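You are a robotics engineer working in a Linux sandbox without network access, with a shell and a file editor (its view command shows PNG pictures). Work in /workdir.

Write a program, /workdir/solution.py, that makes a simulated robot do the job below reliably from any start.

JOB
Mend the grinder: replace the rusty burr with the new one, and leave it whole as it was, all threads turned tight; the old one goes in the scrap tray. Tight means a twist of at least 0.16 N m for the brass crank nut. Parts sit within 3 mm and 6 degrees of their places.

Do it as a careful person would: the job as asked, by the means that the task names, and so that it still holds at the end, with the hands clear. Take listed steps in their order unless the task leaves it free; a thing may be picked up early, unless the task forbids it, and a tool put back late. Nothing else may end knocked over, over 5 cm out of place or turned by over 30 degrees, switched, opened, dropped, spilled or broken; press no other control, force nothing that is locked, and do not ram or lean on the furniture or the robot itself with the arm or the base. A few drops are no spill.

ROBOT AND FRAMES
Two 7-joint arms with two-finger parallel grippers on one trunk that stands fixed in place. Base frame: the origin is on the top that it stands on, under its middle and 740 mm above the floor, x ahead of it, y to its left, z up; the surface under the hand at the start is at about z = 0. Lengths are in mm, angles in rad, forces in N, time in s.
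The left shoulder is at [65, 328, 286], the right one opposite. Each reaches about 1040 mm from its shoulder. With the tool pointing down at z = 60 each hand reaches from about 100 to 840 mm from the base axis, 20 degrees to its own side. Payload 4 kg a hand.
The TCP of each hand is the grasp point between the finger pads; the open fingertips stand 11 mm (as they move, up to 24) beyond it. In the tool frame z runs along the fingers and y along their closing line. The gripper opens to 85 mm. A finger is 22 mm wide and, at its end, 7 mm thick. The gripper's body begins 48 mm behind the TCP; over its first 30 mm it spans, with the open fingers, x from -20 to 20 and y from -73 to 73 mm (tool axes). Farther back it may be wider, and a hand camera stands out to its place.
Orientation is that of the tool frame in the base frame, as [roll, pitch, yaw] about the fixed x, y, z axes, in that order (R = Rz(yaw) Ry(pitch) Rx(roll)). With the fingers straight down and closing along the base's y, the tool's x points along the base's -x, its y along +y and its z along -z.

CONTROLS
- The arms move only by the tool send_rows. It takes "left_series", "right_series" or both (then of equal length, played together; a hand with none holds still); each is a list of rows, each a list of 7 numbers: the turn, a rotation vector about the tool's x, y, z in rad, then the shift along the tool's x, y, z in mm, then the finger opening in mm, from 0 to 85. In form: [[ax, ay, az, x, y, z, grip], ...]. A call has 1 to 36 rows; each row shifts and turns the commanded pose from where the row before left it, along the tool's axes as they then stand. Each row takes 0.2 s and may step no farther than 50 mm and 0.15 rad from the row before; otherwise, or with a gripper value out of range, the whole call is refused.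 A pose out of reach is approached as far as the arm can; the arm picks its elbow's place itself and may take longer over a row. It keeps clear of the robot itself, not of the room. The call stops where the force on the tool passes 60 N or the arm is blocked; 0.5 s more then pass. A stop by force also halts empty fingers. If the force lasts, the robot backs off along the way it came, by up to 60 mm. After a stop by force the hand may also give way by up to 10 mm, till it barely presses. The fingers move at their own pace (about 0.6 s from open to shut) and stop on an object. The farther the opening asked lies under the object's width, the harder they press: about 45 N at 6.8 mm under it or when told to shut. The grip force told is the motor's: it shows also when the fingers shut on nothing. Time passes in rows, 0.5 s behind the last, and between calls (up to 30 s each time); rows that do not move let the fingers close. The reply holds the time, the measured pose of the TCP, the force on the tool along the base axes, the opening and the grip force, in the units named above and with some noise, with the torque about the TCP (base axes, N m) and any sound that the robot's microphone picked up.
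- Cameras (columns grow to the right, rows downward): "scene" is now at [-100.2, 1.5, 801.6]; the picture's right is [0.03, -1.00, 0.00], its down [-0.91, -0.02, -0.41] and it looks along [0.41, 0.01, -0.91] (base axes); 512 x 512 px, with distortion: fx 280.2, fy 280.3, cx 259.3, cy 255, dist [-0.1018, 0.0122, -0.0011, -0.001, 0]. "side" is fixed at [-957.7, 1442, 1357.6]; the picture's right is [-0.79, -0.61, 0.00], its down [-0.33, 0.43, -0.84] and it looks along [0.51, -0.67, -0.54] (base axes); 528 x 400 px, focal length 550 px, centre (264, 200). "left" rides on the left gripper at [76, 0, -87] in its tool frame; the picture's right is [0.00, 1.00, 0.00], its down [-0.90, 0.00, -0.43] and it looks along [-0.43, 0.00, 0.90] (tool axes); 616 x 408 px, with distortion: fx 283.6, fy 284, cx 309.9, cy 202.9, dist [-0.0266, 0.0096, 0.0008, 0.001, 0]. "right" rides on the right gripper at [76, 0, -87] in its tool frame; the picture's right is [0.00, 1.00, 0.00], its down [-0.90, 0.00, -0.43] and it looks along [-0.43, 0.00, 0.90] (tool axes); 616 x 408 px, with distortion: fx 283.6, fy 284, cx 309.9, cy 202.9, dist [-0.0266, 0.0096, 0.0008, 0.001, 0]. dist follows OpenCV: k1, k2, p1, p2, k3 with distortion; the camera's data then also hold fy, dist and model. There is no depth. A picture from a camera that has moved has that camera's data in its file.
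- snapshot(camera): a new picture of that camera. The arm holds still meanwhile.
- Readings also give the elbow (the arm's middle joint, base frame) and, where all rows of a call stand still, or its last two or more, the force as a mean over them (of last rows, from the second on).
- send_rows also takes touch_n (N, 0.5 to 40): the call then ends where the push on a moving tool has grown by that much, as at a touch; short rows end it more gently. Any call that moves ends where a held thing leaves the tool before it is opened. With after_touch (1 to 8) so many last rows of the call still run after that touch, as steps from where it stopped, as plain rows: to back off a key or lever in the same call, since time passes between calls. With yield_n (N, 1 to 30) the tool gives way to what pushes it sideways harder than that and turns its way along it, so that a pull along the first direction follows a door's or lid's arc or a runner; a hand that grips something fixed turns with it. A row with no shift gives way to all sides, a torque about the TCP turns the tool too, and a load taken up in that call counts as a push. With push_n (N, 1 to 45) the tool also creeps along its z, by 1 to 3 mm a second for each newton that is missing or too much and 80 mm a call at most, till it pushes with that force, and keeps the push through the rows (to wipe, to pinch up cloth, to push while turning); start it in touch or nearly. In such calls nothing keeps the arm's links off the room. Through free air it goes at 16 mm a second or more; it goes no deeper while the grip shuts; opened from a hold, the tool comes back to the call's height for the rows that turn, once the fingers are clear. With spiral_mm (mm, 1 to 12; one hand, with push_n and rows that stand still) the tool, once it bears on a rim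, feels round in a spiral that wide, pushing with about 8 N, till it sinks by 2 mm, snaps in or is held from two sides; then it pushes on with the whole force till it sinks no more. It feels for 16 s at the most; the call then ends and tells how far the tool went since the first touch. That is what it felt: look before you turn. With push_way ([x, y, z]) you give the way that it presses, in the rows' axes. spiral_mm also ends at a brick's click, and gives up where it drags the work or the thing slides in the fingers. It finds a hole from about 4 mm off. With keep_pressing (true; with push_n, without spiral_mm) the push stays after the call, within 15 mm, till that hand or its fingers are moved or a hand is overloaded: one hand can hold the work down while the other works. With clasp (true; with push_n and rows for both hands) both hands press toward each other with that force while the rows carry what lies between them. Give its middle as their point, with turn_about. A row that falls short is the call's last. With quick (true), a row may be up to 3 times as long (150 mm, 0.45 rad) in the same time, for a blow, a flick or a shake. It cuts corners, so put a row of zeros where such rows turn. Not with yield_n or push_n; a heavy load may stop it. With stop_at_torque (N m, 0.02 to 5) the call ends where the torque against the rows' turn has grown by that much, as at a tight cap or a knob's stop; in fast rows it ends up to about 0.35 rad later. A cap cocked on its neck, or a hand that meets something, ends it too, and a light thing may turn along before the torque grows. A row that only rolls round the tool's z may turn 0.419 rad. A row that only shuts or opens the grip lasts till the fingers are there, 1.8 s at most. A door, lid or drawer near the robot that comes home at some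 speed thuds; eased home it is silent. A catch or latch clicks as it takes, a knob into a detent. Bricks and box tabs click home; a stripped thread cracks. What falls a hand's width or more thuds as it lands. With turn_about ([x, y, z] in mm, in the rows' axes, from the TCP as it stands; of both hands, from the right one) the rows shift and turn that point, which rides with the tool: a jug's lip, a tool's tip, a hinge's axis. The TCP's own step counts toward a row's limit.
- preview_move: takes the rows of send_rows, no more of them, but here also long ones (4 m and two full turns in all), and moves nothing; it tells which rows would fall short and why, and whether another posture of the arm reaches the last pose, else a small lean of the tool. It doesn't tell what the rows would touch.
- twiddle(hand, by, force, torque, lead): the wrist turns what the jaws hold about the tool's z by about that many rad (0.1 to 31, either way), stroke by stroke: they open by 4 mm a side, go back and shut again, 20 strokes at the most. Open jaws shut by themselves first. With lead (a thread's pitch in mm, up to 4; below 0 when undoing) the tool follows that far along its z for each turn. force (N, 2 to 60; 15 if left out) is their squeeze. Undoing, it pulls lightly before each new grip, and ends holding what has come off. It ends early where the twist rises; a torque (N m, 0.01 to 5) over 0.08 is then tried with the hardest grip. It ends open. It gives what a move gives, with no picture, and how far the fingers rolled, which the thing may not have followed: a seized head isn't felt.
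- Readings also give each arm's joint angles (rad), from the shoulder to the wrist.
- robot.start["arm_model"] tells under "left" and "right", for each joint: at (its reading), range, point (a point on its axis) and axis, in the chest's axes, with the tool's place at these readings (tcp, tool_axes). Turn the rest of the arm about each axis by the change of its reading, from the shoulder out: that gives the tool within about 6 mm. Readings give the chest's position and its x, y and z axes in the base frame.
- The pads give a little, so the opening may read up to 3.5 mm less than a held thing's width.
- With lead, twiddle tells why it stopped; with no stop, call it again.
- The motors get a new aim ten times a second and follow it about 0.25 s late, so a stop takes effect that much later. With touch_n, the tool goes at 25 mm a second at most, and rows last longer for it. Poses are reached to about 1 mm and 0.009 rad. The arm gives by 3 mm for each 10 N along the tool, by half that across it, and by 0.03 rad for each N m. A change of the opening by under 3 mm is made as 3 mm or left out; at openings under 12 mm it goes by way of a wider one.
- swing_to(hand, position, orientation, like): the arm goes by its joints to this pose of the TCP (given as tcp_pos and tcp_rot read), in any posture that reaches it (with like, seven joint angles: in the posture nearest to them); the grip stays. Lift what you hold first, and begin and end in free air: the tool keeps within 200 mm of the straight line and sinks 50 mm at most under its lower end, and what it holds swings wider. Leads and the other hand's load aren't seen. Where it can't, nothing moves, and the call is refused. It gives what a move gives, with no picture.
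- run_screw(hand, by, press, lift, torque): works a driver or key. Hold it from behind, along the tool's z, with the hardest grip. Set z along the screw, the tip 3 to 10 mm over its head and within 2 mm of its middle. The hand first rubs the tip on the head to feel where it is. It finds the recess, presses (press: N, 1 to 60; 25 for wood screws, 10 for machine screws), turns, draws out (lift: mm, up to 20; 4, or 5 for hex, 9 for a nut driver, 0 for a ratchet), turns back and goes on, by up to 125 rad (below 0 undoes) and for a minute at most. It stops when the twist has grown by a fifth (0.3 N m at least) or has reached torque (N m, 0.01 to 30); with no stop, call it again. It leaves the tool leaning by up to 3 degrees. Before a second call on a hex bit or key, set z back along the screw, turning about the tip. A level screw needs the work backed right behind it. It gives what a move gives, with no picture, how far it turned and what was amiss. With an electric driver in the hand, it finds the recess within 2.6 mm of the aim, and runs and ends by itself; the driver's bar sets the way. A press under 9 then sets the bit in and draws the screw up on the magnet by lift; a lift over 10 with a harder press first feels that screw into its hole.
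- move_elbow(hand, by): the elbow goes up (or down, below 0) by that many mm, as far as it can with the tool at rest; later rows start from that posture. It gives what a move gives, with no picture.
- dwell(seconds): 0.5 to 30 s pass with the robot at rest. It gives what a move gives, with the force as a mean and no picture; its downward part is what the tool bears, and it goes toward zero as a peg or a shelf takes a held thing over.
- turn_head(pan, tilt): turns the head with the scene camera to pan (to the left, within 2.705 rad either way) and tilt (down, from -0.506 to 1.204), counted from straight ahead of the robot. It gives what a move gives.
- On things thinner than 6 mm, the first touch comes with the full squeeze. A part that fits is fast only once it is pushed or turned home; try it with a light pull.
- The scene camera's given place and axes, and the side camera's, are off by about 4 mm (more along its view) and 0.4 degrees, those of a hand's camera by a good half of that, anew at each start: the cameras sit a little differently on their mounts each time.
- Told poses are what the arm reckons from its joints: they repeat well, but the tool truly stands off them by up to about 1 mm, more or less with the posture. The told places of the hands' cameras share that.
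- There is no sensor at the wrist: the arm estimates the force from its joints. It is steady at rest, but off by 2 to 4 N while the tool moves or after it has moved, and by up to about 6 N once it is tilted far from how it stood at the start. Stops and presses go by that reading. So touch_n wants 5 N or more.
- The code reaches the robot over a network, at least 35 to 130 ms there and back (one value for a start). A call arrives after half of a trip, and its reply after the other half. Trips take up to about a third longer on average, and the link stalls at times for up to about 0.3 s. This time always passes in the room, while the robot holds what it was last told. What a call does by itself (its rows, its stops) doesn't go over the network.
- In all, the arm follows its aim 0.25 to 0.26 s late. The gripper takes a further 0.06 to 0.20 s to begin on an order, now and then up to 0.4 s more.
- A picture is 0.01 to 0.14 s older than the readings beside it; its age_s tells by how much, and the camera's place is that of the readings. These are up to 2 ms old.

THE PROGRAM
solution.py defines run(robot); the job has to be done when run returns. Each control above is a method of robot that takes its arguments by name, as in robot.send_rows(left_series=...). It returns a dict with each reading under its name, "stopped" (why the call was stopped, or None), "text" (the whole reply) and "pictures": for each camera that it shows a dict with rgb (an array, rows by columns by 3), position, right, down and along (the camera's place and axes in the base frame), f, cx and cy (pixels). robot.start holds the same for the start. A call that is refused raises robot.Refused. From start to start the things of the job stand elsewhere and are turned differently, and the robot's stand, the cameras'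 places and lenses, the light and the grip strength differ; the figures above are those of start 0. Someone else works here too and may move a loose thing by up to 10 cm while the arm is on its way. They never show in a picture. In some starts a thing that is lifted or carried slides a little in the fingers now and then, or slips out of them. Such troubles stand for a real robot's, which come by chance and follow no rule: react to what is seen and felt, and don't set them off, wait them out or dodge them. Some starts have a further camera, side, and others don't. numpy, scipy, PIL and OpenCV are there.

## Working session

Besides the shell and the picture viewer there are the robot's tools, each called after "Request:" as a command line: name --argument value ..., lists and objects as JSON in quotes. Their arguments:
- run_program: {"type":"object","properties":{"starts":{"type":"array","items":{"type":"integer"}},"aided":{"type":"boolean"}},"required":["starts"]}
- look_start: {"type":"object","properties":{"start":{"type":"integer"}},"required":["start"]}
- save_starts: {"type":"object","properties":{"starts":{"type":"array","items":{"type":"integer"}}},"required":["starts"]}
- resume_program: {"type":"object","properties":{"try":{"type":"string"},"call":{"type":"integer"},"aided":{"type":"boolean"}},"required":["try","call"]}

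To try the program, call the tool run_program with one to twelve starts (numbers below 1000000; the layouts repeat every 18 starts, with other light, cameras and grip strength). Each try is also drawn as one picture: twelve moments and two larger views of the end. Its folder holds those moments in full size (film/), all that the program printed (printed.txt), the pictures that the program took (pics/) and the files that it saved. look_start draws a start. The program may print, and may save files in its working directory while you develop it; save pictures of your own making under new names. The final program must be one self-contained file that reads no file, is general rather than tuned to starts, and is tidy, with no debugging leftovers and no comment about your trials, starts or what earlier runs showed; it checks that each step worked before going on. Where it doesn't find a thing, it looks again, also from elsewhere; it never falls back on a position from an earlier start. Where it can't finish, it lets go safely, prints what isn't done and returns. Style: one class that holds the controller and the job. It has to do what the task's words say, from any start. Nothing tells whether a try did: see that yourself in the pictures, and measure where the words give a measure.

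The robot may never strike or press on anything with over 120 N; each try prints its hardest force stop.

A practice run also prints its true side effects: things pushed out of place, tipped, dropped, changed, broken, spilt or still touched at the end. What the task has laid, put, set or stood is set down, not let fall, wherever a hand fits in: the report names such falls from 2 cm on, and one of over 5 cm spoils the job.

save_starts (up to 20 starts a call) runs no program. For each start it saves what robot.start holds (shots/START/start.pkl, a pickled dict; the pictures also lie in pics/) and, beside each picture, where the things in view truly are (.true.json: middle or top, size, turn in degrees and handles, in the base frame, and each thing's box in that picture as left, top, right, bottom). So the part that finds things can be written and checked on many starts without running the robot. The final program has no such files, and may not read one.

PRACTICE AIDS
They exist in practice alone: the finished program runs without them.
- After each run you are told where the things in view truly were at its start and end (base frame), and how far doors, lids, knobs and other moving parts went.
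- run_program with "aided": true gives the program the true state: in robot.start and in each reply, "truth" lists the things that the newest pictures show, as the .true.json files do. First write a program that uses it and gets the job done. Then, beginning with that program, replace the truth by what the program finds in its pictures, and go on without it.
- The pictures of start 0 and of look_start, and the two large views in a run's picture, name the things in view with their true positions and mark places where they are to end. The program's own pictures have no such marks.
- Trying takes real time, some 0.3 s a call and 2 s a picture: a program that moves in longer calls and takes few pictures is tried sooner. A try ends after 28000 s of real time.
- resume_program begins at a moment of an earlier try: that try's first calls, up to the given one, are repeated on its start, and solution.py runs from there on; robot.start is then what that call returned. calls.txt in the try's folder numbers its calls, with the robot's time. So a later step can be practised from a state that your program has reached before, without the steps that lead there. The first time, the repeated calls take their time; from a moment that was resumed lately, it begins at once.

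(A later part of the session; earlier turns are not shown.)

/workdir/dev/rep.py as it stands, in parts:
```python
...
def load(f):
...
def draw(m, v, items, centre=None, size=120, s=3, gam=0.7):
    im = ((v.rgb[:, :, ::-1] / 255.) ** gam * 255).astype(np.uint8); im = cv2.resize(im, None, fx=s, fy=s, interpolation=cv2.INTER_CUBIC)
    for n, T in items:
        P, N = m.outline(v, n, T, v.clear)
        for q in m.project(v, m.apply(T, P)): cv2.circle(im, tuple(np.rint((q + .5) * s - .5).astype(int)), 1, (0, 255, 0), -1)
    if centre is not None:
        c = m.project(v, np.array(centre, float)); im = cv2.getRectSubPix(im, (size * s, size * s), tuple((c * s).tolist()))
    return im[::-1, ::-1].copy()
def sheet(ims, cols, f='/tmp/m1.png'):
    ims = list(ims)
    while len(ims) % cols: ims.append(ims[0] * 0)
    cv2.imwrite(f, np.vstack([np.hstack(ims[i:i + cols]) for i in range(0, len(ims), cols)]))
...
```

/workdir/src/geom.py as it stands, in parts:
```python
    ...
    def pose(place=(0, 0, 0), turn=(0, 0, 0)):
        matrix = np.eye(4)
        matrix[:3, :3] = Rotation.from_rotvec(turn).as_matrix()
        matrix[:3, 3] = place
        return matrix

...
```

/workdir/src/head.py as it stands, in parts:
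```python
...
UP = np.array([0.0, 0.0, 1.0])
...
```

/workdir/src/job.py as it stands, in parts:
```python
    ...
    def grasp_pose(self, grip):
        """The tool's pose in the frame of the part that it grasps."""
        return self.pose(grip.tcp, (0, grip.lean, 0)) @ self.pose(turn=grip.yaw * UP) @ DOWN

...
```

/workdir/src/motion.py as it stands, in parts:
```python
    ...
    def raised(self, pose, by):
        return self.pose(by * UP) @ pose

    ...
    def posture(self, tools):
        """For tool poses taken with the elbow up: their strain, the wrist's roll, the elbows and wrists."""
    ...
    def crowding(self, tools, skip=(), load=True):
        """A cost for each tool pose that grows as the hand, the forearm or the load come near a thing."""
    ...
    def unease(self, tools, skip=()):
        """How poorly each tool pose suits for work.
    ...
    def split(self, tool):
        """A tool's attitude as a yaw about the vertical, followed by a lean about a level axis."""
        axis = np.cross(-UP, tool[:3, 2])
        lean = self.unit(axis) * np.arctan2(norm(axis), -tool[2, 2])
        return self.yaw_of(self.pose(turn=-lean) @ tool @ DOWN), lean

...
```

Request:
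run_program --starts '[54,55,56,57,58,59,61,62,66,67,68,69]' --aided true

```text
start 54: the program ran to its end; ended at 465 s after 246 calls; force stops 0; side effects: none; picture: runs/038_start54/film.png
truly, at the start (base frame, mm): spice grinder body middle [184.0, 84.0, 86.0], turned -66.0 degrees; new burr middle [249.0, 228.0, 11.0], turned -115.0 degrees; copper hopper middle [184.0, 84.0, 105.0], turned -66.0 degrees; grinder crank middle [199.0, 49.0, 162.0], turned -66.0 degrees; brass crank nut middle [184.0, 84.0, 166.0], turned -66.0 degrees; rusty burr middle [184.0, 84.0, 86.0], turned -66.0 degrees; scrap tray top [251.0, -134.0, 4.0], turned -89.0 degrees; spice grinder leaflet middle [588.0, -114.0, 133.0], turned -78.0 degrees; scrap tray middle [251.0, -134.0, 11.0], turned -89.0 degrees
truly, at the end (base frame, mm): spice grinder body middle [184.0, 84.0, 86.0], turned -66.0 degrees; new burr middle [249.0, 228.0, 11.0], turned -115.0 degrees; copper hopper middle [185.0, 84.0, 105.0], turned -69.0 degrees; grinder crank middle [494.0, 143.0, 12.0], turned 126.0 degrees; brass crank nut middle [509.0, 241.0, 8.0], turned -45.0 degrees; rusty burr middle [184.0, 84.0, 86.0], turned -66.0 degrees; scrap tray top [251.0, -134.0, 4.0], turned -89.0 degrees
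nut t1 z207 ok 96@177 ['crank', 311.0, 't90 z12'] Stopped: the hand met something on its way. Not done: taking off the crank, taki

start 55: the program ran to its end; ended at 678 s after 307 calls; force stops 0; side effects: none; picture: runs/038_start55/film.png
truly, at the start (base frame, mm): spice grinder body middle [476.0, -102.0, 86.0], turned 13.0 degrees; new burr middle [267.0, 9.0, 11.0], turned -152.0 degrees; copper hopper middle [476.0, -102.0, 105.0], turned 13.0 degrees; grinder crank middle [513.0, -94.0, 162.0], turned 13.0 degrees; brass crank nut middle [476.0, -102.0, 166.0], turned 13.0 degrees; rusty burr middle [476.0, -102.0, 86.0], turned 13.0 degrees; scrap tray top [734.0, -197.0, 4.0], turned -17.0 degrees
truly, at the end (base frame, mm): spice grinder body middle [476.0, -102.0, 86.0], turned 13.0 degrees; new burr middle [267.0, 9.0, 11.0], turned -152.0 degrees; copper hopper middle [677.0, -194.0, 38.0], turned -62.0 degrees; grinder crank middle [390.0, 64.0, 20.0], turned -130.0 degrees; brass crank nut middle [526.0, -265.0, 8.0], turned 76.0 degrees; rusty burr middle [476.0, -102.0, 86.0], turned 13.0 degrees; scrap tray top [734.0, -195.0, 4.0], turned -19.0 degrees; scrap tray middle [734.0, -195.0, 11.0], turned -19.0 degrees; spice grinder leaflet middle [780.0, 176.0, 133.0], turned -1.0 degrees
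hopper t74 z38 TIMEOUT@257  Setback: the hopper does not stay in its place.

start 56: the program ran to its end; ended at 739 s after 371 calls; force stops 0; side effects: sm burr old was dropped, not set down; picture: runs/038_start56/film.png
truly, at the start (base frame, mm): spice grinder body middle [561.0, -195.0, 86.0], turned 0.0 degrees; new burr middle [605.0, 6.0, 11.0], turned 63.0 degrees; copper hopper middle [561.0, -195.0, 105.0], turned 0.0 degrees; grinder crank middle [600.0, -195.0, 162.0], turned 0.0 degrees; brass crank nut middle [561.0, -195.0, 166.0], turned 0.0 degrees; rusty burr middle [561.0, -195.0, 86.0], turned 0.0 degrees; scrap tray top [750.0, -151.0, 4.0], turned -27.0 degrees
truly, at the end (base frame, mm): spice grinder body middle [557.0, -195.0, 86.0], turned 0.0 degrees; new burr middle [605.0, 6.0, 11.0], turned 63.0 degrees; copper hopper middle [525.0, 100.0, 33.0], turned -124.0 degrees; grinder crank middle [359.0, -140.0, 20.0], turned -140.0 degrees; brass crank nut middle [451.0, -20.0, 8.0], turned 116.0 degrees; rusty burr middle [657.0, -175.0, 11.0], turned 16.0 degrees; scrap tray top [761.0, -141.0, 4.0], turned -36.0 degrees
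crank t75 z14 ok 99@214; hopper t88 z29 ok 69@355 ['old burr', 465.8, 't0 z11'] Stopped: the hand met something on its way. Not done: scrapping the old burr, fi

start 57: the program ran to its end; ended at 224 s after 181 calls; force stops 0; side effects: none; picture: runs/038_start57/film.png
truly, at the start (base frame, mm): spice grinder body middle [422.0, -109.0, 86.0], turned -13.0 degrees; new burr middle [212.0, -30.0, 11.0], turned 146.0 degrees; copper hopper middle [422.0, -109.0, 105.0], turned -13.0 degrees; grinder crank middle [459.0, -117.0, 162.0], turned -13.0 degrees; brass crank nut middle [422.0, -109.0, 166.0], turned -13.0 degrees; rusty burr middle [422.0, -109.0, 86.0], turned -13.0 degrees; scrap tray top [604.0, -63.0, 4.0], turned 24.0 degrees
truly, at the end (base frame, mm): spice grinder body middle [422.0, -109.0, 86.0], turned -13.0 degrees; new burr middle [212.0, -30.0, 11.0], turned 146.0 degrees; copper hopper middle [422.0, -109.0, 105.0], turned -13.0 degrees; grinder crank middle [459.0, -117.0, 162.0], turned -13.0 degrees; brass crank nut middle [800.0, 90.0, 15.0], turned 89.0 degrees; rusty burr middle [422.0, -109.0, 86.0], turned -13.0 degrees; scrap tray top [604.0, -63.0, 4.0], turned 24.0 degrees
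 ['nut', 168.6, 't90 z15'] Stopped: the arm finds no way to its aim. Not done: taking off the nut, taking o

start 58: the program ran to its end; ended at 696 s after 400 calls; force stops 0; side effects: none; picture: runs/038_start58/film.png
truly, at the start (base frame, mm): spice grinder body middle [537.0, -209.0, 86.0], turned -3.0 degrees; new burr middle [491.0, -90.0, 11.0], turned -62.0 degrees; copper hopper middle [537.0, -209.0, 105.0], turned -3.0 degrees; grinder crank middle [575.0, -211.0, 162.0], turned -3.0 degrees; brass crank nut middle [537.0, -209.0, 166.0], turned -3.0 degrees; scrap tray top [825.0, -56.0, 4.0], turned 8.0 degrees
truly, at the end (base frame, mm): spice grinder body middle [537.0, -209.0, 86.0], turned -3.0 degrees; new burr middle [515.0, -69.0, 11.0], turned -74.0 degrees; copper hopper middle [466.0, 16.0, 33.0], turned -173.0 degrees; grinder crank middle [359.0, 31.0, 20.0], turned -130.0 degrees; brass crank nut middle [616.0, -44.0, 8.0], turned 105.0 degrees; rusty burr middle [828.0, -49.0, 15.0], turned 100.0 degrees; scrap tray top [825.0, -56.0, 4.0], turned 8.0 degrees
 ['new burr', 546.3, 't0 z11'] Stopped: the arm finds no way to its aim. Not done: fitting the new burr, fittin

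start 59: the program ran to its end; ended at 349 s after 249 calls; force stops 0; side effects: none; picture: runs/038_start59/film.png
truly, at the start (base frame, mm): spice grinder body middle [628.0, -125.0, 86.0], turned 13.0 degrees; new burr middle [695.0, 25.0, 11.0], turned 155.0 degrees; copper hopper middle [628.0, -125.0, 105.0], turned 13.0 degrees; grinder crank middle [665.0, -116.0, 162.0], turned 13.0 degrees; brass crank nut middle [628.0, -125.0, 166.0], turned 13.0 degrees; scrap tray top [807.0, -101.0, 4.0], turned 11.0 degrees; spice grinder leaflet middle [773.0, 287.0, 133.0], turned 3.0 degrees
truly, at the end (base frame, mm): spice grinder body middle [628.0, -125.0, 86.0], turned 13.0 degrees; new burr middle [695.0, 25.0, 11.0], turned 155.0 degrees; copper hopper middle [646.0, 101.0, 29.0], turned 123.0 degrees; grinder crank middle [691.0, -309.0, 20.0], turned 180.0 degrees; brass crank nut middle [451.0, -99.0, 8.0], turned 138.0 degrees; rusty burr middle [628.0, -125.0, 86.0], turned 12.0 degrees; scrap tray top [807.0, -101.0, 4.0], turned 11.0 degrees
crank t0 z20 ok 34@221 ['hopper', 305.8, 't88 z29'] Stopped: the arm finds no way to its aim. Not done: taking off the hopper, scrap

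start 61: the program ran to its end; ended at 294 s after 191 calls; force stops 0; side effects: sm nut on the floor; picture: runs/038_start61/film.png
truly, at the start (base frame, mm): spice grinder body middle [449.0, -68.0, 86.0], turned 1.0 degrees; new burr middle [608.0, 47.0, 11.0], turned 41.0 degrees; copper hopper middle [449.0, -68.0, 105.0], turned 1.0 degrees; grinder crank middle [487.0, -67.0, 162.0], turned 1.0 degrees; brass crank nut middle [449.0, -68.0, 166.0], turned 1.0 degrees; rusty burr middle [449.0, -68.0, 86.0], turned 1.0 degrees; scrap tray top [677.0, -191.0, 4.0], turned 39.0 degrees
truly, at the end (base frame, mm): spice grinder body middle [449.0, -68.0, 86.0], turned 1.0 degrees; new burr middle [608.0, 47.0, 11.0], turned 41.0 degrees; copper hopper middle [449.0, -67.0, 105.0], turned 2.0 degrees; grinder crank middle [487.0, -67.0, 162.0], turned 1.0 degrees; brass crank nut middle [575.0, -908.0, -732.0], turned -166.0 degrees; rusty burr middle [449.0, -68.0, 86.0], turned 1.0 degrees; scrap tray top [677.0, -191.0, 4.0], turned 39.0 degrees
  Stopped: the nut is nowhere to be seen. Not done: taking off the nut, taking off

start 62: the program ran to its end; ended at 247 s after 161 calls; force stops 0; side effects: sm nut on the floor; picture: runs/038_start62/film.png
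truly, at the start (base frame, mm): spice grinder body middle [375.0, -170.0, 86.0], turned -13.0 degrees; new burr middle [493.0, -26.0, 11.0], turned 106.0 degrees; copper hopper middle [375.0, -170.0, 105.0], turned -13.0 degrees; grinder crank middle [413.0, -178.0, 162.0], turned -13.0 degrees; brass crank nut middle [375.0, -170.0, 166.0], turned -13.0 degrees; rusty burr middle [375.0, -170.0, 86.0], turned -13.0 degrees; scrap tray top [659.0, -65.0, 4.0], turned -35.0 degrees; spice grinder leaflet middle [672.0, 153.0, 133.0], turned -7.0 degrees
truly, at the end (base frame, mm): spice grinder body middle [375.0, -170.0, 86.0], turned -13.0 degrees; new burr middle [493.0, -26.0, 11.0], turned 106.0 degrees; copper hopper middle [375.0, -170.0, 105.0], turned -13.0 degrees; grinder crank middle [413.0, -178.0, 162.0], turned -13.0 degrees; brass crank nut middle [-321.0, 263.0, -725.0], turned -30.0 degrees; rusty burr middle [375.0, -170.0, 86.0], turned -13.0 degrees; scrap tray top [659.0, -65.0, 4.0], turned -35.0 degrees
 ['nut', 177.7, 't90 z-725'] Stopped: the nut is nowhere to be seen. Not done: taking off the nut, taking off

start 66: the program ran to its end; ended at 639 s after 435 calls; force stops 0; side effects: sm hopper on the floor; sm crank was dropped, not set down; sm nut was dropped, not set down; sm hopper was dropped, not set down; picture: runs/038_start66/film.png
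truly, at the start (base frame, mm): spice grinder body middle [562.0, -33.0, 86.0], turned 58.0 degrees; new burr middle [413.0, 86.0, 11.0], turned 80.0 degrees; copper hopper middle [562.0, -33.0, 105.0], turned 58.0 degrees; grinder crank middle [582.0, 0.0, 162.0], turned 58.0 degrees; brass crank nut middle [562.0, -33.0, 166.0], turned 58.0 degrees; scrap tray top [803.0, -92.0, 4.0], turned 35.0 degrees
truly, at the end (base frame, mm): spice grinder body middle [562.0, -33.0, 86.0], turned 58.0 degrees; new burr middle [413.0, 86.0, 11.0], turned 80.0 degrees; copper hopper middle [2166.0, -1320.0, -711.0], turned -165.0 degrees; grinder crank middle [375.0, -145.0, 20.0], turned -160.0 degrees; brass crank nut middle [675.0, -205.0, 8.0], turned -35.0 degrees; rusty burr middle [562.0, -33.0, 86.0], turned 58.0 degrees; scrap tray top [803.0, -92.0, 4.0], turned 35.0 degrees
nut t180 z8 ok 140@174; crank t90 z12 ok 140@347 ['hopper', 528.0, 't88 z-711'] Stopped: the arm finds no way to its aim. Not done: taking off the hopper, scrap

start 67: the program ran to its end; ended at 236 s after 186 calls; force stops 0; side effects: sm nut on the floor; picture: runs/038_start67/film.png
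truly, at the start (base frame, mm): spice grinder body middle [591.0, -3.0, 86.0], turned -37.0 degrees; new burr middle [366.0, -82.0, 11.0], turned 32.0 degrees; copper hopper middle [591.0, -3.0, 105.0], turned -37.0 degrees; grinder crank middle [621.0, -26.0, 162.0], turned -37.0 degrees; brass crank nut middle [591.0, -3.0, 166.0], turned -37.0 degrees; scrap tray top [802.0, -142.0, 4.0], turned 94.0 degrees
truly, at the end (base frame, mm): spice grinder body middle [591.0, -3.0, 86.0], turned -37.0 degrees; new burr middle [366.0, -82.0, 11.0], turned 32.0 degrees; copper hopper middle [591.0, -2.0, 105.0], turned -37.0 degrees; grinder crank middle [621.0, -26.0, 162.0], turned -37.0 degrees; brass crank nut middle [1933.0, -554.0, -725.0], turned -173.0 degrees; scrap tray top [802.0, -142.0, 4.0], turned 94.0 degrees
 ['nut', 180.3, 't90 z-725'] Stopped: the arm finds no way to its aim. Not done: taking off the nut, taking o

start 68: the program ran to its end; ended at 829 s after 437 calls; force stops 0; side effects: sm burr old was dropped, not set down; picture: runs/038_start68/film.png
truly, at the start (base frame, mm): spice grinder body middle [245.0, 66.0, 86.0], turned -65.0 degrees; new burr middle [162.0, 206.0, 11.0], turned 8.0 degrees; copper hopper middle [245.0, 66.0, 105.0], turned -65.0 degrees; grinder crank middle [261.0, 31.0, 162.0], turned -65.0 degrees; brass crank nut middle [245.0, 66.0, 166.0], turned -65.0 degrees; rusty burr middle [245.0, 66.0, 86.0], turned -65.0 degrees; scrap tray top [313.0, -183.0, 4.0], turned -93.0 degrees; spice grinder leaflet middle [565.0, -216.0, 133.0], turned -89.0 degrees; scrap tray middle [313.0, -183.0, 11.0], turned -93.0 degrees
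truly, at the end (base frame, mm): spice grinder body middle [245.0, 66.0, 86.0], turned -65.0 degrees; new burr middle [162.0, 206.0, 11.0], turned 8.0 degrees; copper hopper middle [602.0, 162.0, 33.0], turned -25.0 degrees; grinder crank middle [524.0, 398.0, 20.0], turned -170.0 degrees; brass crank nut middle [513.0, 250.0, 8.0], turned 162.0 degrees; rusty burr middle [249.0, 25.0, 87.0], turned 67.0 degrees; scrap tray top [313.0, -183.0, 4.0], turned -93.0 degrees; scrap tray middle [313.0, -183.0, 11.0], turned -93.0 degrees; spice grinder leaflet middle [565.0, -216.0, 133.0], turned -89.0 degrees
nut t180 z8 ok 105@176; old burr t153 z87 TIMEOUT@406  Setback: the old burr does not stay in its place.

start 69: the program ran to its end; ended at 260 s after 190 calls; force stops 0; side effects: none; picture: runs/038_start69/film.png
truly, at the start (base frame, mm): spice grinder body middle [617.0, 143.0, 86.0], turned 172.0 degrees; new burr middle [730.0, -99.0, 11.0], turned -74.0 degrees; copper hopper middle [617.0, 143.0, 105.0], turned 172.0 degrees; grinder crank middle [579.0, 148.0, 162.0], turned 172.0 degrees; brass crank nut middle [617.0, 143.0, 166.0], turned 172.0 degrees; rusty burr middle [617.0, 143.0, 86.0], turned 172.0 degrees; scrap tray top [433.0, 102.0, 4.0], turned 145.0 degrees; spice grinder leaflet middle [428.0, -198.0, 133.0], turned -163.0 degrees; scrap tray middle [433.0, 102.0, 11.0], turned 145.0 degrees
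truly, at the end (base frame, mm): spice grinder body middle [617.0, 143.0, 86.0], turned 172.0 degrees; new burr middle [730.0, -99.0, 11.0], turned -74.0 degrees; copper hopper middle [617.0, 143.0, 105.0], turned 172.0 degrees; grinder crank middle [748.0, 135.0, 12.0], turned -52.0 degrees; brass crank nut middle [468.0, 251.0, 8.0], turned -53.0 degrees; rusty burr middle [617.0, 143.0, 86.0], turned 172.0 degrees; scrap tray top [433.0, 102.0, 4.0], turned 145.0 degrees; spice grinder leaflet middle [428.0, -198.0, 133.0], turned -163.0 degrees
 ['crank', 217.7, 't90 z12'] Stopped: the arm finds no way to its aim. Not done: taking off the crank, taking
```

```bash
cd /workdir; show(){ echo "=== $1"; awk -v a=$2 '$1>=a' runs/038_start$1/log.txt | grep -e RAISED -e IDENT -e GRIP -e unreach -e "stopped" -e MOVED | sed 's/  */ /g' | sed 's/ w .* F / F /; s/ q .* ez [0-9]*//' | cut -c1-${4:-170} | head -${3:-14}; }; show 54 311 16; show 56 465 14; show 58 546 12; show 59 305 8; show 69 217 8
```

```text
=== 54
 311.0 !! RAISED Setback the crank was let go
 319.1 IDENT crank 0.55 variant 0 est-true [-242. -47.8 8. ] tilt 90
 334.7 #176 send_ro 18 12 [248.9 105.9 118.9] F [0. 1. 0.3] stopped in row 17 (left hand): the force on the tool changed by as much as was asked; the commanded pose now l
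 334.7 !! RAISED Setback the hand met something on its way
 335.6 !! MOVED copper hopper [184.0, 84.0, 105.0] -> [182.0, 83.0, 106.0] -66.0 2
 341.0 !! MOVED copper hopper [182.0, 83.0, 106.0] -> [184.0, 84.0, 105.0] -65.0 0
 349.4 #181 send_ro 15 12 [248.3 105.3 119.3] F [ 0. -0.4 1.4] stopped in row 14 (left hand): the force on the tool changed by as much as was asked; the commanded pose no
 349.4 !! RAISED Setback the hand met something on its way
 350.3 !! MOVED copper hopper [184.0, 84.0, 105.0] -> [182.0, 83.0, 106.0] -66.0 2
 355.7 !! MOVED copper hopper [182.0, 83.0, 106.0] -> [184.0, 84.0, 105.0] -66.0 0
 363.6 #186 send_ro 15 12 [248.7 105.1 119. ] F [1.1 0.8 1.9] stopped in row 14 (left hand): the force on the tool changed by as much as was asked; the commanded pose now
 363.6 !! RAISED Setback the hand met something on its way
 364.5 !! MOVED copper hopper [184.0, 84.0, 105.0] -> [182.0, 83.0, 106.0] -66.0 3
 369.9 !! MOVED copper hopper [182.0, 83.0, 106.0] -> [185.0, 84.0, 105.0] -67.0 0
 378.2 #191 send_ro 15 12 [248.8 104.8 119.3] F [1. 0.6 1.7] stopped in row 14 (left hand): the force on the tool changed by as much as was asked; the commanded pose now 
 378.2 !! RAISED Setback the hand met something on its way
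=== 56
 465.8 !! MOVED scrap tray [750.0, -151.0, 11.0] -> [761.0, -141.0, 11.0] -36.0 0
 465.8 !! RAISED Setback the old burr was let go
 474.1 IDENT old burr 0.96 variant 0 est-true [ 0.9 -0.9 0. ] tilt 0
 487.1 IDENT old burr 0.88 variant 0 est-true [ 0.7 -0.4 0.1] tilt 0
 490.2 #253 send_ro 5 8 [ 661.9 -181.2 82.8] F [ 2.8 -3. 1.9] stopped in row 3 (right hand): the force on the tool changed by as much as was asked; the commanded pose now
 490.2 !! RAISED Setback the hand met something on its way
 507.0 IDENT old burr 0.89 variant 0 est-true [ 0.8 -0.3 0.2] tilt 0
 510.3 #261 send_ro 6 8 [ 662.2 -181.2 81.4] F [ 2.5 -3.5 0.5] stopped in row 4 (right hand): the force on the tool changed by as much as was asked; the commanded pose no
 510.3 !! RAISED Setback the hand met something on its way
 534.3 IDENT old burr 0.94 variant 0 est-true [ 1.6 -1.1 0.3] tilt 0
 538.7 #270 send_ro 6 8 [ 654.5 -174. 63.7] F [-1.5 2.7 0.9] stopped in row 6 (right hand): the force on the tool changed by as much as was asked; the commanded pose now 
 538.7 !! RAISED Setback the hand met something on its way
 563.5 IDENT old burr 0.85 variant 0 est-true [ 1.1 -0.7 0.3] tilt 0
 567.8 #279 send_ro 6 8 [ 661.9 -181. 54.8] F [ 2.5 -2.9 3.2] stopped in row 6 (right hand): the force on the tool changed by as much as was asked; the commanded pose now
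=== 58
 546.3 !! RAISED Setback the new burr was let go
 557.5 IDENT new burr 0.96 variant 0 est-true [-0.6 -0.9 -0. ] tilt 0
 560.3 ! unreachable [492.7 -79.4 269.6] [519.7 -70.8 97. ] z [-0.62, 0.11, -0.78] 20 row 17, 18, 19, 20 (row 17: joint 6 at its end (1 is at the shoulder); short by 2.0 
 560.3 ! unreachable [492.7 -79.4 270. ] [519.7 -70.8 97. ] z [-0.62, 0.11, -0.78] 20 row 17, 18, 19, 20 (row 17: joint 6 at its end (1 is at the shoulder); short by 2.0 
 560.3 !! RAISED NoWay the arm finds no way to its aim
 575.9 IDENT new burr 0.92 variant 0 est-true [ 0.2 -1.2 0.3] tilt 0
 584.0 IDENT new burr 0.81 variant 0 est-true [ 0.2 -0.9 0.8] tilt 0
 587.0 #301 send_ro 6 7 [511.7 -65.8 33.4] F [-2.4 1.3 2.5] stopped in row 6 (right hand): the force on the tool changed by as much as was asked; the commanded pose now l
 587.0 !! RAISED Setback the fingers met something above the new burr
 598.0 ! unreachable [510.8 -65.1 240.6] [520.4 -70.8 97.8] z [-0.62, 0.11, -0.78] 17 row 15, 16 (row 15: joint 6 at its end (1 is at the shoulder); short by 2.0 mm and 0
 598.0 !! RAISED NoWay the arm finds no way to its aim
 600.8 ! unreachable [510. -64.5 241.1] [517. -64.9 97.8] z [-0.21, -0.59, -0.78] 10 row 9 (row 9: joint 6 at its end (1 is at the shoulder); short by 1.0 mm and 0.07 rad
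=== 59
 305.8 !! RAISED Setback the hopper was let go
 307.0 !! MOVED copper hopper [600.0, -88.0, 269.0] -> [626.0, 77.0, 41.0] 134.0 54
 307.8 !! MOVED copper hopper [626.0, 77.0, 41.0] -> [646.0, 101.0, 29.0] 123.0 88
 314.6 IDENT hopper 0.79 variant 1 est-true [ 0.6 -2.7 -0.6] tilt 88
 317.1 ! unreachable [597.3 -95.8 270. ] [628.2 86.3 107.8] z [0.0, 0.0, -1.0] 9 row 7, 8, 9 (row 7: joint 4 at its end (1 is at the shoulder); short by 16.0 mm and 0.017
 317.1 ! unreachable [597.3 -95.8 300. ] [628.2 86.3 107.8] z [0.0, 0.0, -1.0] 9 row 6, 7, 8, 9 (row 6: joint 4 at its end (1 is at the shoulder); short by 11.0 mm and 0.
 317.1 !! RAISED NoWay the arm finds no way to its aim
 320.2 ! unreachable [597.3 -95.7 270. ] [628.2 86.3 107.8] z [0.0, 0.0, -1.0] 27 row 21, 22, 23, 24, 25, 26, 27 (row 21: joint 4 at its end (1 is at the shoulder); short
=== 69
 217.7 !! RAISED Setback the crank was let go
 218.6 !! MOVED grinder crank [767.0, 158.0, 11.0] -> [748.0, 135.0, 12.0] -52.0 89
 222.7 IDENT crank 0.74 variant 1 est-true [-0.8 -1.8 -0. ] tilt 90
 227.3 ! unreachable [683.3 246.8 270. ] [773.2 107.2 95.7] z [0.0, 0.0, -1.0] 8 ow 4, 5, 6, 7, 8 (row 4: joint 4 at its end (1 is at the shoulder); short by 14.0 mm and 
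 227.3 ! unreachable [683.3 246.8 270. ] [773.2 107.2 95.7] z [0.0, 0.0, -1.0] 8 ow 4, 5, 6, 7, 8 (row 4: joint 4 at its end (1 is at the shoulder); short by 14.0 mm and 
 227.3 !! RAISED NoWay the arm finds no way to its aim
 230.4 ! unreachable [683.3 246.8 269.7] [773.2 107.2 95.7] z [0.0, 0.0, -1.0] 19 ow 9, 10, 11, 12, 13, 14, 15, 16, 17, 18, 19 (row 9: joint 4 at its end (1 is at the sho
 230.4 ! unreachable [683.3 246.8 270. ] [773.2 107.2 95.7] z [0.0, 0.0, -1.0] 19 ow 9, 10, 11, 12, 13, 14, 15, 16, 17, 18, 19 (row 9: joint 4 at its end (1 is at the sho
```

```bash
cd /workdir; grep PIC runs/038_start58/log.txt | awk '$1>550 && $1<590' | tr '\n' ' '; awk '$1>=560 && $1<=588' runs/038_start58/log.txt | grep send_ro | sed 's/  */ /g' | cut -c1-125; cat > /tmp/a.py <<'E'
exec(open('/workdir/dev/rep.py').read())
import re
n=[int(l.split()[-1]) for l in open('/workdir/runs/038_start58/log.txt') if ' PIC ' in l and 570<float(l.split()[0])<590]
m,v=load('/workdir/runs/038_start58/v_%03d.pkl'%n[0])
print({k:(T[:3,3].round().tolist()) for k,T in m.at.items()})
yaws=np.arange(18)*np.pi/9; g=m.grasp_pose(m.GRIPS['new burr'])
T=np.array([m.pose(m.at['new burr'][:3,3],y*UP)@g for y in yaws])
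for h in (0,70):
    t=m.raised(T,h); s,r,_,_=m.posture(t); print('strain',s); print('roll',r); print('crowd',m.crowding(t,['new burr'])); print('all',m.unease(t,['new burr']))
m2,v2=load('/workdir/runs/038_start58/v_%03d.pkl'%n[1])
sheet([draw(m,v,[('new burr',m.at['new burr'])],s=1),draw(m2,v2,[('new burr',m2.at['new burr'])],s=1)],2)
E
python3 /tmp/a.py
```

```text
 557.5       #285 PIC 40  575.9      #292 PIC 41  584.0      #300 PIC 42  560.3 #286 send_ro 1 [492.3 -79.7 269.3] w 61.9 F [-2.6 -1.7 1.1] q [ 0.5 0.5 -0.1 1.3 0. 1.3 -0. ] ez 657 
 561.5 #287 send_ro 1 [492.3 -79.7 269.3] w 73.9 F [-2.6 -1.7 1.1] q [ 0.5 0.5 -0.1 1.3 0. 1.3 -0. ] ez 657 
 562.3 #288 send_ro 1 15 [492.3 -79.7 269.3] w 73.9 F [-2.6 -1.7 1.1] q [ 0.5 0.5 -0.1 1.3 0. 1.3 -0. ] ez 657 
 563.4 #289 send_ro 1 [492.3 -79.7 269.3] w 61.9 F [-2.6 -1.7 1.1] q [ 0.5 0.5 -0.1 1.3 0. 1.3 -0. ] ez 657 
 568.5 #290 send_ro 22 [511.5 -66. 269.5] w 61.9 F [-0.9 0.2 3.4] q [ 1.2 0.6 0.5 1.4 0.4 1.3 -1.8] ez 626 
 575.9 #291 send_ro 18 12 [511.6 -66. 96.3] w 61.9 F [-0.4 0.7 1.3] q [ 1.2 0.9 0.5 1.6 0.4 0.9 -2. ] ez 553 
 577.7 #293 send_ro 1 [511.4 -66. 97.7] w 61.9 F [-0.3 1. 0.5] q [ 1.2 0.9 0.5 1.6 0.4 0.9 -2. ] ez 555 
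 580.2 #294 send_ro 6 8 [512.2 -66.2 47.2] w 61.9 F [-0.6 0.5 3. ] q [ 1.2 1. 0.5 1.6 0.4 0.8 -2. ] ez 523 
 581.0 #295 send_ro 1 [512.2 -66.4 45.3] w 61.9 F [-1.2 0.4 2.5] q [ 1.2 1. 0.5 1.6 0.4 0.8 -2. ] ez 522 
 581.7 #296 send_ro 1 [512.2 -66.4 45.5] w 61.9 F [-1.2 0.3 2.6] q [ 1.2 1. 0.5 1.6 0.4 0.8 -2. ] ez 522 
 582.5 #297 send_ro 1 [511.1 -66.1 45.6] w 61.9 F [-1.5 0.6 2.2] q [ 1.2 1. 0.5 1.6 0.4 0.8 -2. ] ez 522 
 583.2 #298 send_ro 1 [512. -65.8 45.3] w 61.9 F [-1.2 0.1 1.9] q [ 1.2 1. 0.5 1.6 0.4 0.8 -2. ] ez 522 
 584.0 #299 send_ro 1 [511.9 -65.9 45. ] w 61.9 F [-0.7 0.5 1.7] q [ 1.2 1. 0.5 1.6 0.4 0.8 -2. ] ez 522 
 587.0 #301 send_ro 6 7 [511.7 -65.8 33.4] w 61.9 F [-2.4 1.3 2.5] q [ 1.2 1. 0.5 1.6 0.4 0.8 -2. ] ez 515 stopped in row 6 (
{'leaflet': [736.0, 186.0, 0.0], 'body': [536.0, -210.0, -0.0], 'old burr': [827.0, -50.0, 4.0], 'hopper': [465.0, 15.0, -0.0], 'crank': [383.0, 58.0, 0.0], 'nut': [616.0, -45.0, -0.0], 'tray': [825.0, -55.0, -0.0], 'new burr': [514.0, -70.0, -0.0], 'idle hand': [350.0, 285.0, 511.0]}
strain [ 1.2 10.7 11.   1.4  0.   0.   0.   0.   0.3 12.7 31.2 31.6 13.3  0.4  0.   0.   0.   0. ]
roll [ 2.8  3.  -3.  -2.8 -2.6 -2.5 -2.4 -2.4 -2.6 -2.9 -3.1  3.1  2.9  2.6  2.4  2.4  2.5  2.6]
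crowd [ 9.8  5.6 16.1 26.  28.1 22.3 19.9 22.1 28.1 26.2 17.4 22.4 25.4 25.4 51.  25.4 21.7 15.4]
all [12.9 18.5 29.4 29.3 29.8 23.9 21.3 23.5 30.  41.  51.  56.4 40.8 27.5 52.5 26.8 23.2 17. ]
strain [ 4.5 20.1 20.5  4.9  0.   0.   0.   0.   0.   6.1 20.6 21.   6.6  0.   0.   0.   0.   0. ]
roll [ 2.7  3.  -3.  -2.7 -2.6 -2.4 -2.3 -2.3 -2.3 -2.5 -2.9  2.9  2.5  2.3  2.3  2.3  2.4  2.5]
crowd [ 0.4  1.2  1.4  0.7  0.   0.   0.   0.   0.4  0.7  1.5  1.2  0.4  8.2 17.8  6.4  0.4  0.4]
all [ 6.7 23.5 24.2  7.5  1.6  1.4  1.3  1.3  1.7  8.3 24.2 24.3  8.6  9.5 19.1  7.7  1.8  2. ]
```

View /tmp/m1.png

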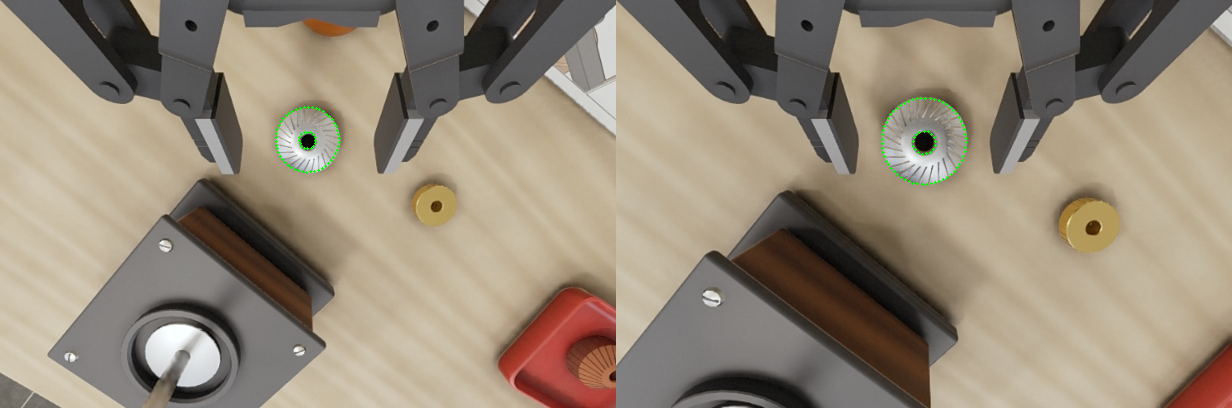

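```bash
cd /workdir; n=$(grep -n "RAISED" runs/038_start61/log.txt | head -1 | cut -d: -f1); sed -n "$((n-22)),$((n+8))p" runs/038_start61/log.txt | grep -v "> \|= " | sed 's/  */ /g; s/ q .* ez [0-9]*//' | cut -c1-190; grep -h "has slipped" runs/0[123]*/log.txt | wc -l; for f in $(grep -l "has slipped" runs/0[123]*/log.txt); do grep -B4 "has slipped" $f | grep SLID | sed "s/  */ /g; s|^|${f:5:12}|" | cut -c1-130; done
```

```text
 155.7 #82 send_ro 1 [449. -68. 190.7] w 28.8 F [-0.2 0.8 1.4] 
 158.7 #83 send_ro 9 [448.7 -67.6 191.1] w 28.8 F [-1.5 2.6 0.4] est-true [-0. 0.2 -0.5] tilt 0 
 159.7 #84 send_ro 1 [448.9 -68. 190.5] w 38.0 F [1.9 1.6 0. ] 
 162.8 #85 send_ro 9 [448.7 -67.9 190.7] w 38.0 F [-0.5 1.6 -0.3] 
 163.6 #86 send_ro 1 [448.7 -68.4 190.3] w 38.0 F [-0.6 1.5 0.2] 
 165.5 #87 send_ro 1 [449.1 -68.2 190.6] w 28.8 F [-0.4 0.9 0.8] 
 168.7 #88 send_ro 9 [449. -67.7 190.7] w 28.8 F [-0.1 1.9 1.4] est-true [ 0.2 -0.2 -0.2] tilt 0 
 169.8 #89 send_ro 3 [449.1 -67.8 195. ] w 28.8 F [ 0.3 1.9 -0.2] est-true [ 0.3 -0.3 -0.9] tilt 0 
 170.6 #90 send_ro 1 [449. -67.7 195. ] w 28.8 F [ 0.4 1.6 -0.2] est-true [ 0.2 -0.2 -0.9] tilt 0 
 172.4 #91 send_ro 6 12 [449.5 -68.4 224. ] w 28.8 F [0.1 0.8 1. ] est-true [-0.3 0.1 -0.9] tilt 0 
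 172.4 #92 PIC 8
 172.4 fit_hold share 1.00 [-1.1 -0. 25.4] tilt 0.2 est-true [ 0. -0.4 -0.9] tilt 0
 172.4 fit_hold share 1.00 [-0.7 -0. 24.8] tilt 0.1 est-true [-0.2 -0. -0.3] tilt 0
 174.4 #93 send_ro 16 [ 464.3 -112. 239.7] w 18.0 F [-0.4 0.9 -0.8] est-true [-112.7 240.9 206.8] tilt 144 heard: thud; stopped in row 5 (right hand): the held thing left the tool; the comma
 174.4 !! RAISED Setback the nut has slipped out of the fingers
 175.4 #94 send_ro 1 [ 464.4 -112.1 239.7] w 30.0 F [ 0. 0.9 -1.3] heard: thud, thud
 176.2 #95 send_ro 1 15 [ 464.4 -112.1 239.6] w 30.0 F [-0.1 0.8 -1.3] heard: thud, thud
 177.3 #96 send_ro 1 [ 464.4 -112.1 239.5] w 85.2 F [ 0. 0.9 -1.3] 
 177.3 #97 PIC 9
20
026_start12/ 328.8 !! SLID nut [-0.4 -0.3 17.6] -> [ -3.7 -0.4 189.4] true [509.0, -207.0, 8.0] 104.0 0
028_start4/l 167.0 !! SLID nut [-0.4 0.1 17.3] -> [-2.3 0. 41.3] true [537.0, -209.0, 173.0] -158.0 0
029_start1/l 304.5 !! SLID old burr [-6.9 -0.4 17.8] -> [-54. -1.7 77.4] true [476.0, -102.0, 86.0] 6.0 0
029_start12/ 376.0 !! SLID old burr [-9.1 0.3 22.1] -> [-79.6 -20.6 81.1] true [804.0, -67.0, 15.0] 63.0 180
029_start14/ 468.6 !! SLID crank [-14.6 0.1 6.3] -> [ 45.9 43.6 214.5] true [577.0, 193.0, 12.0] 176.0 96
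029_start15/ 251.3 !! SLID hopper [-1.9 -0. 33.8] -> [-2.1 -0.6 76.3] true [617.0, 143.0, 105.0] 175.0 0
029_start4/l 174.0 !! SLID nut [ 0.5 0.8 17.8] -> [ 0.1 -26.7 134.2] true [354.0, 31.0, 8.0] -18.0 180
036_start36/ 313.8 !! SLID old burr [-5.3 -0. 16.7] -> [-20.4 0.1 34.5] true [184.0, 85.0, 86.0] -70.0 0
036_start38/ 191.7 !! SLID nut [-0.5 0.2 16.7] -> [-2.2 -2.3 31.8] true [434.0, -18.0, 8.0] 115.0 0
036_start45/ 221.5 !! SLID crank [-13.6 0.6 6. ] -> [21.7 34.9 66.9] true [419.0, -126.0, 22.0] -132.0 22
036_start45/ 297.3 !! SLID hopper [ 0.4 0.6 34.4] -> [-0.2 -0.6 64. ] true [580.0, -185.0, 105.0] 43.0 0
036_start45/ 561.2 !! SLID nut [ 1.7 0.2 17.5] -> [ 9.9 -8.2 232.2] true [557.0, 27.0, 8.0] 145.0 0
038_start58/ 252.6 !! SLID hopper [ 1.3 -0.4 33.5] -> [-54.7 47.3 165.2] true [635.0, -363.0, 43.0] -22.0 54
038_start58/ 338.9 !! SLID hopper [11.9 0.4 1. ] -> [13.9 -0.7 2.2] true [362.0, -150.0, 279.0] 111.0 1
038_start58/ 345.7 !! SLID hopper [13.9 -0.7 2.2] -> [ 11.1 46.3 133.2] true [429.0, -244.0, 40.0] 25.0 113
038_start61/ 174.4 !! SLID nut [-0.8 0.2 17. ] -> [-246.6 104.2 223.8] true [577.0, -354.0, 15.0] -175.0 144
```

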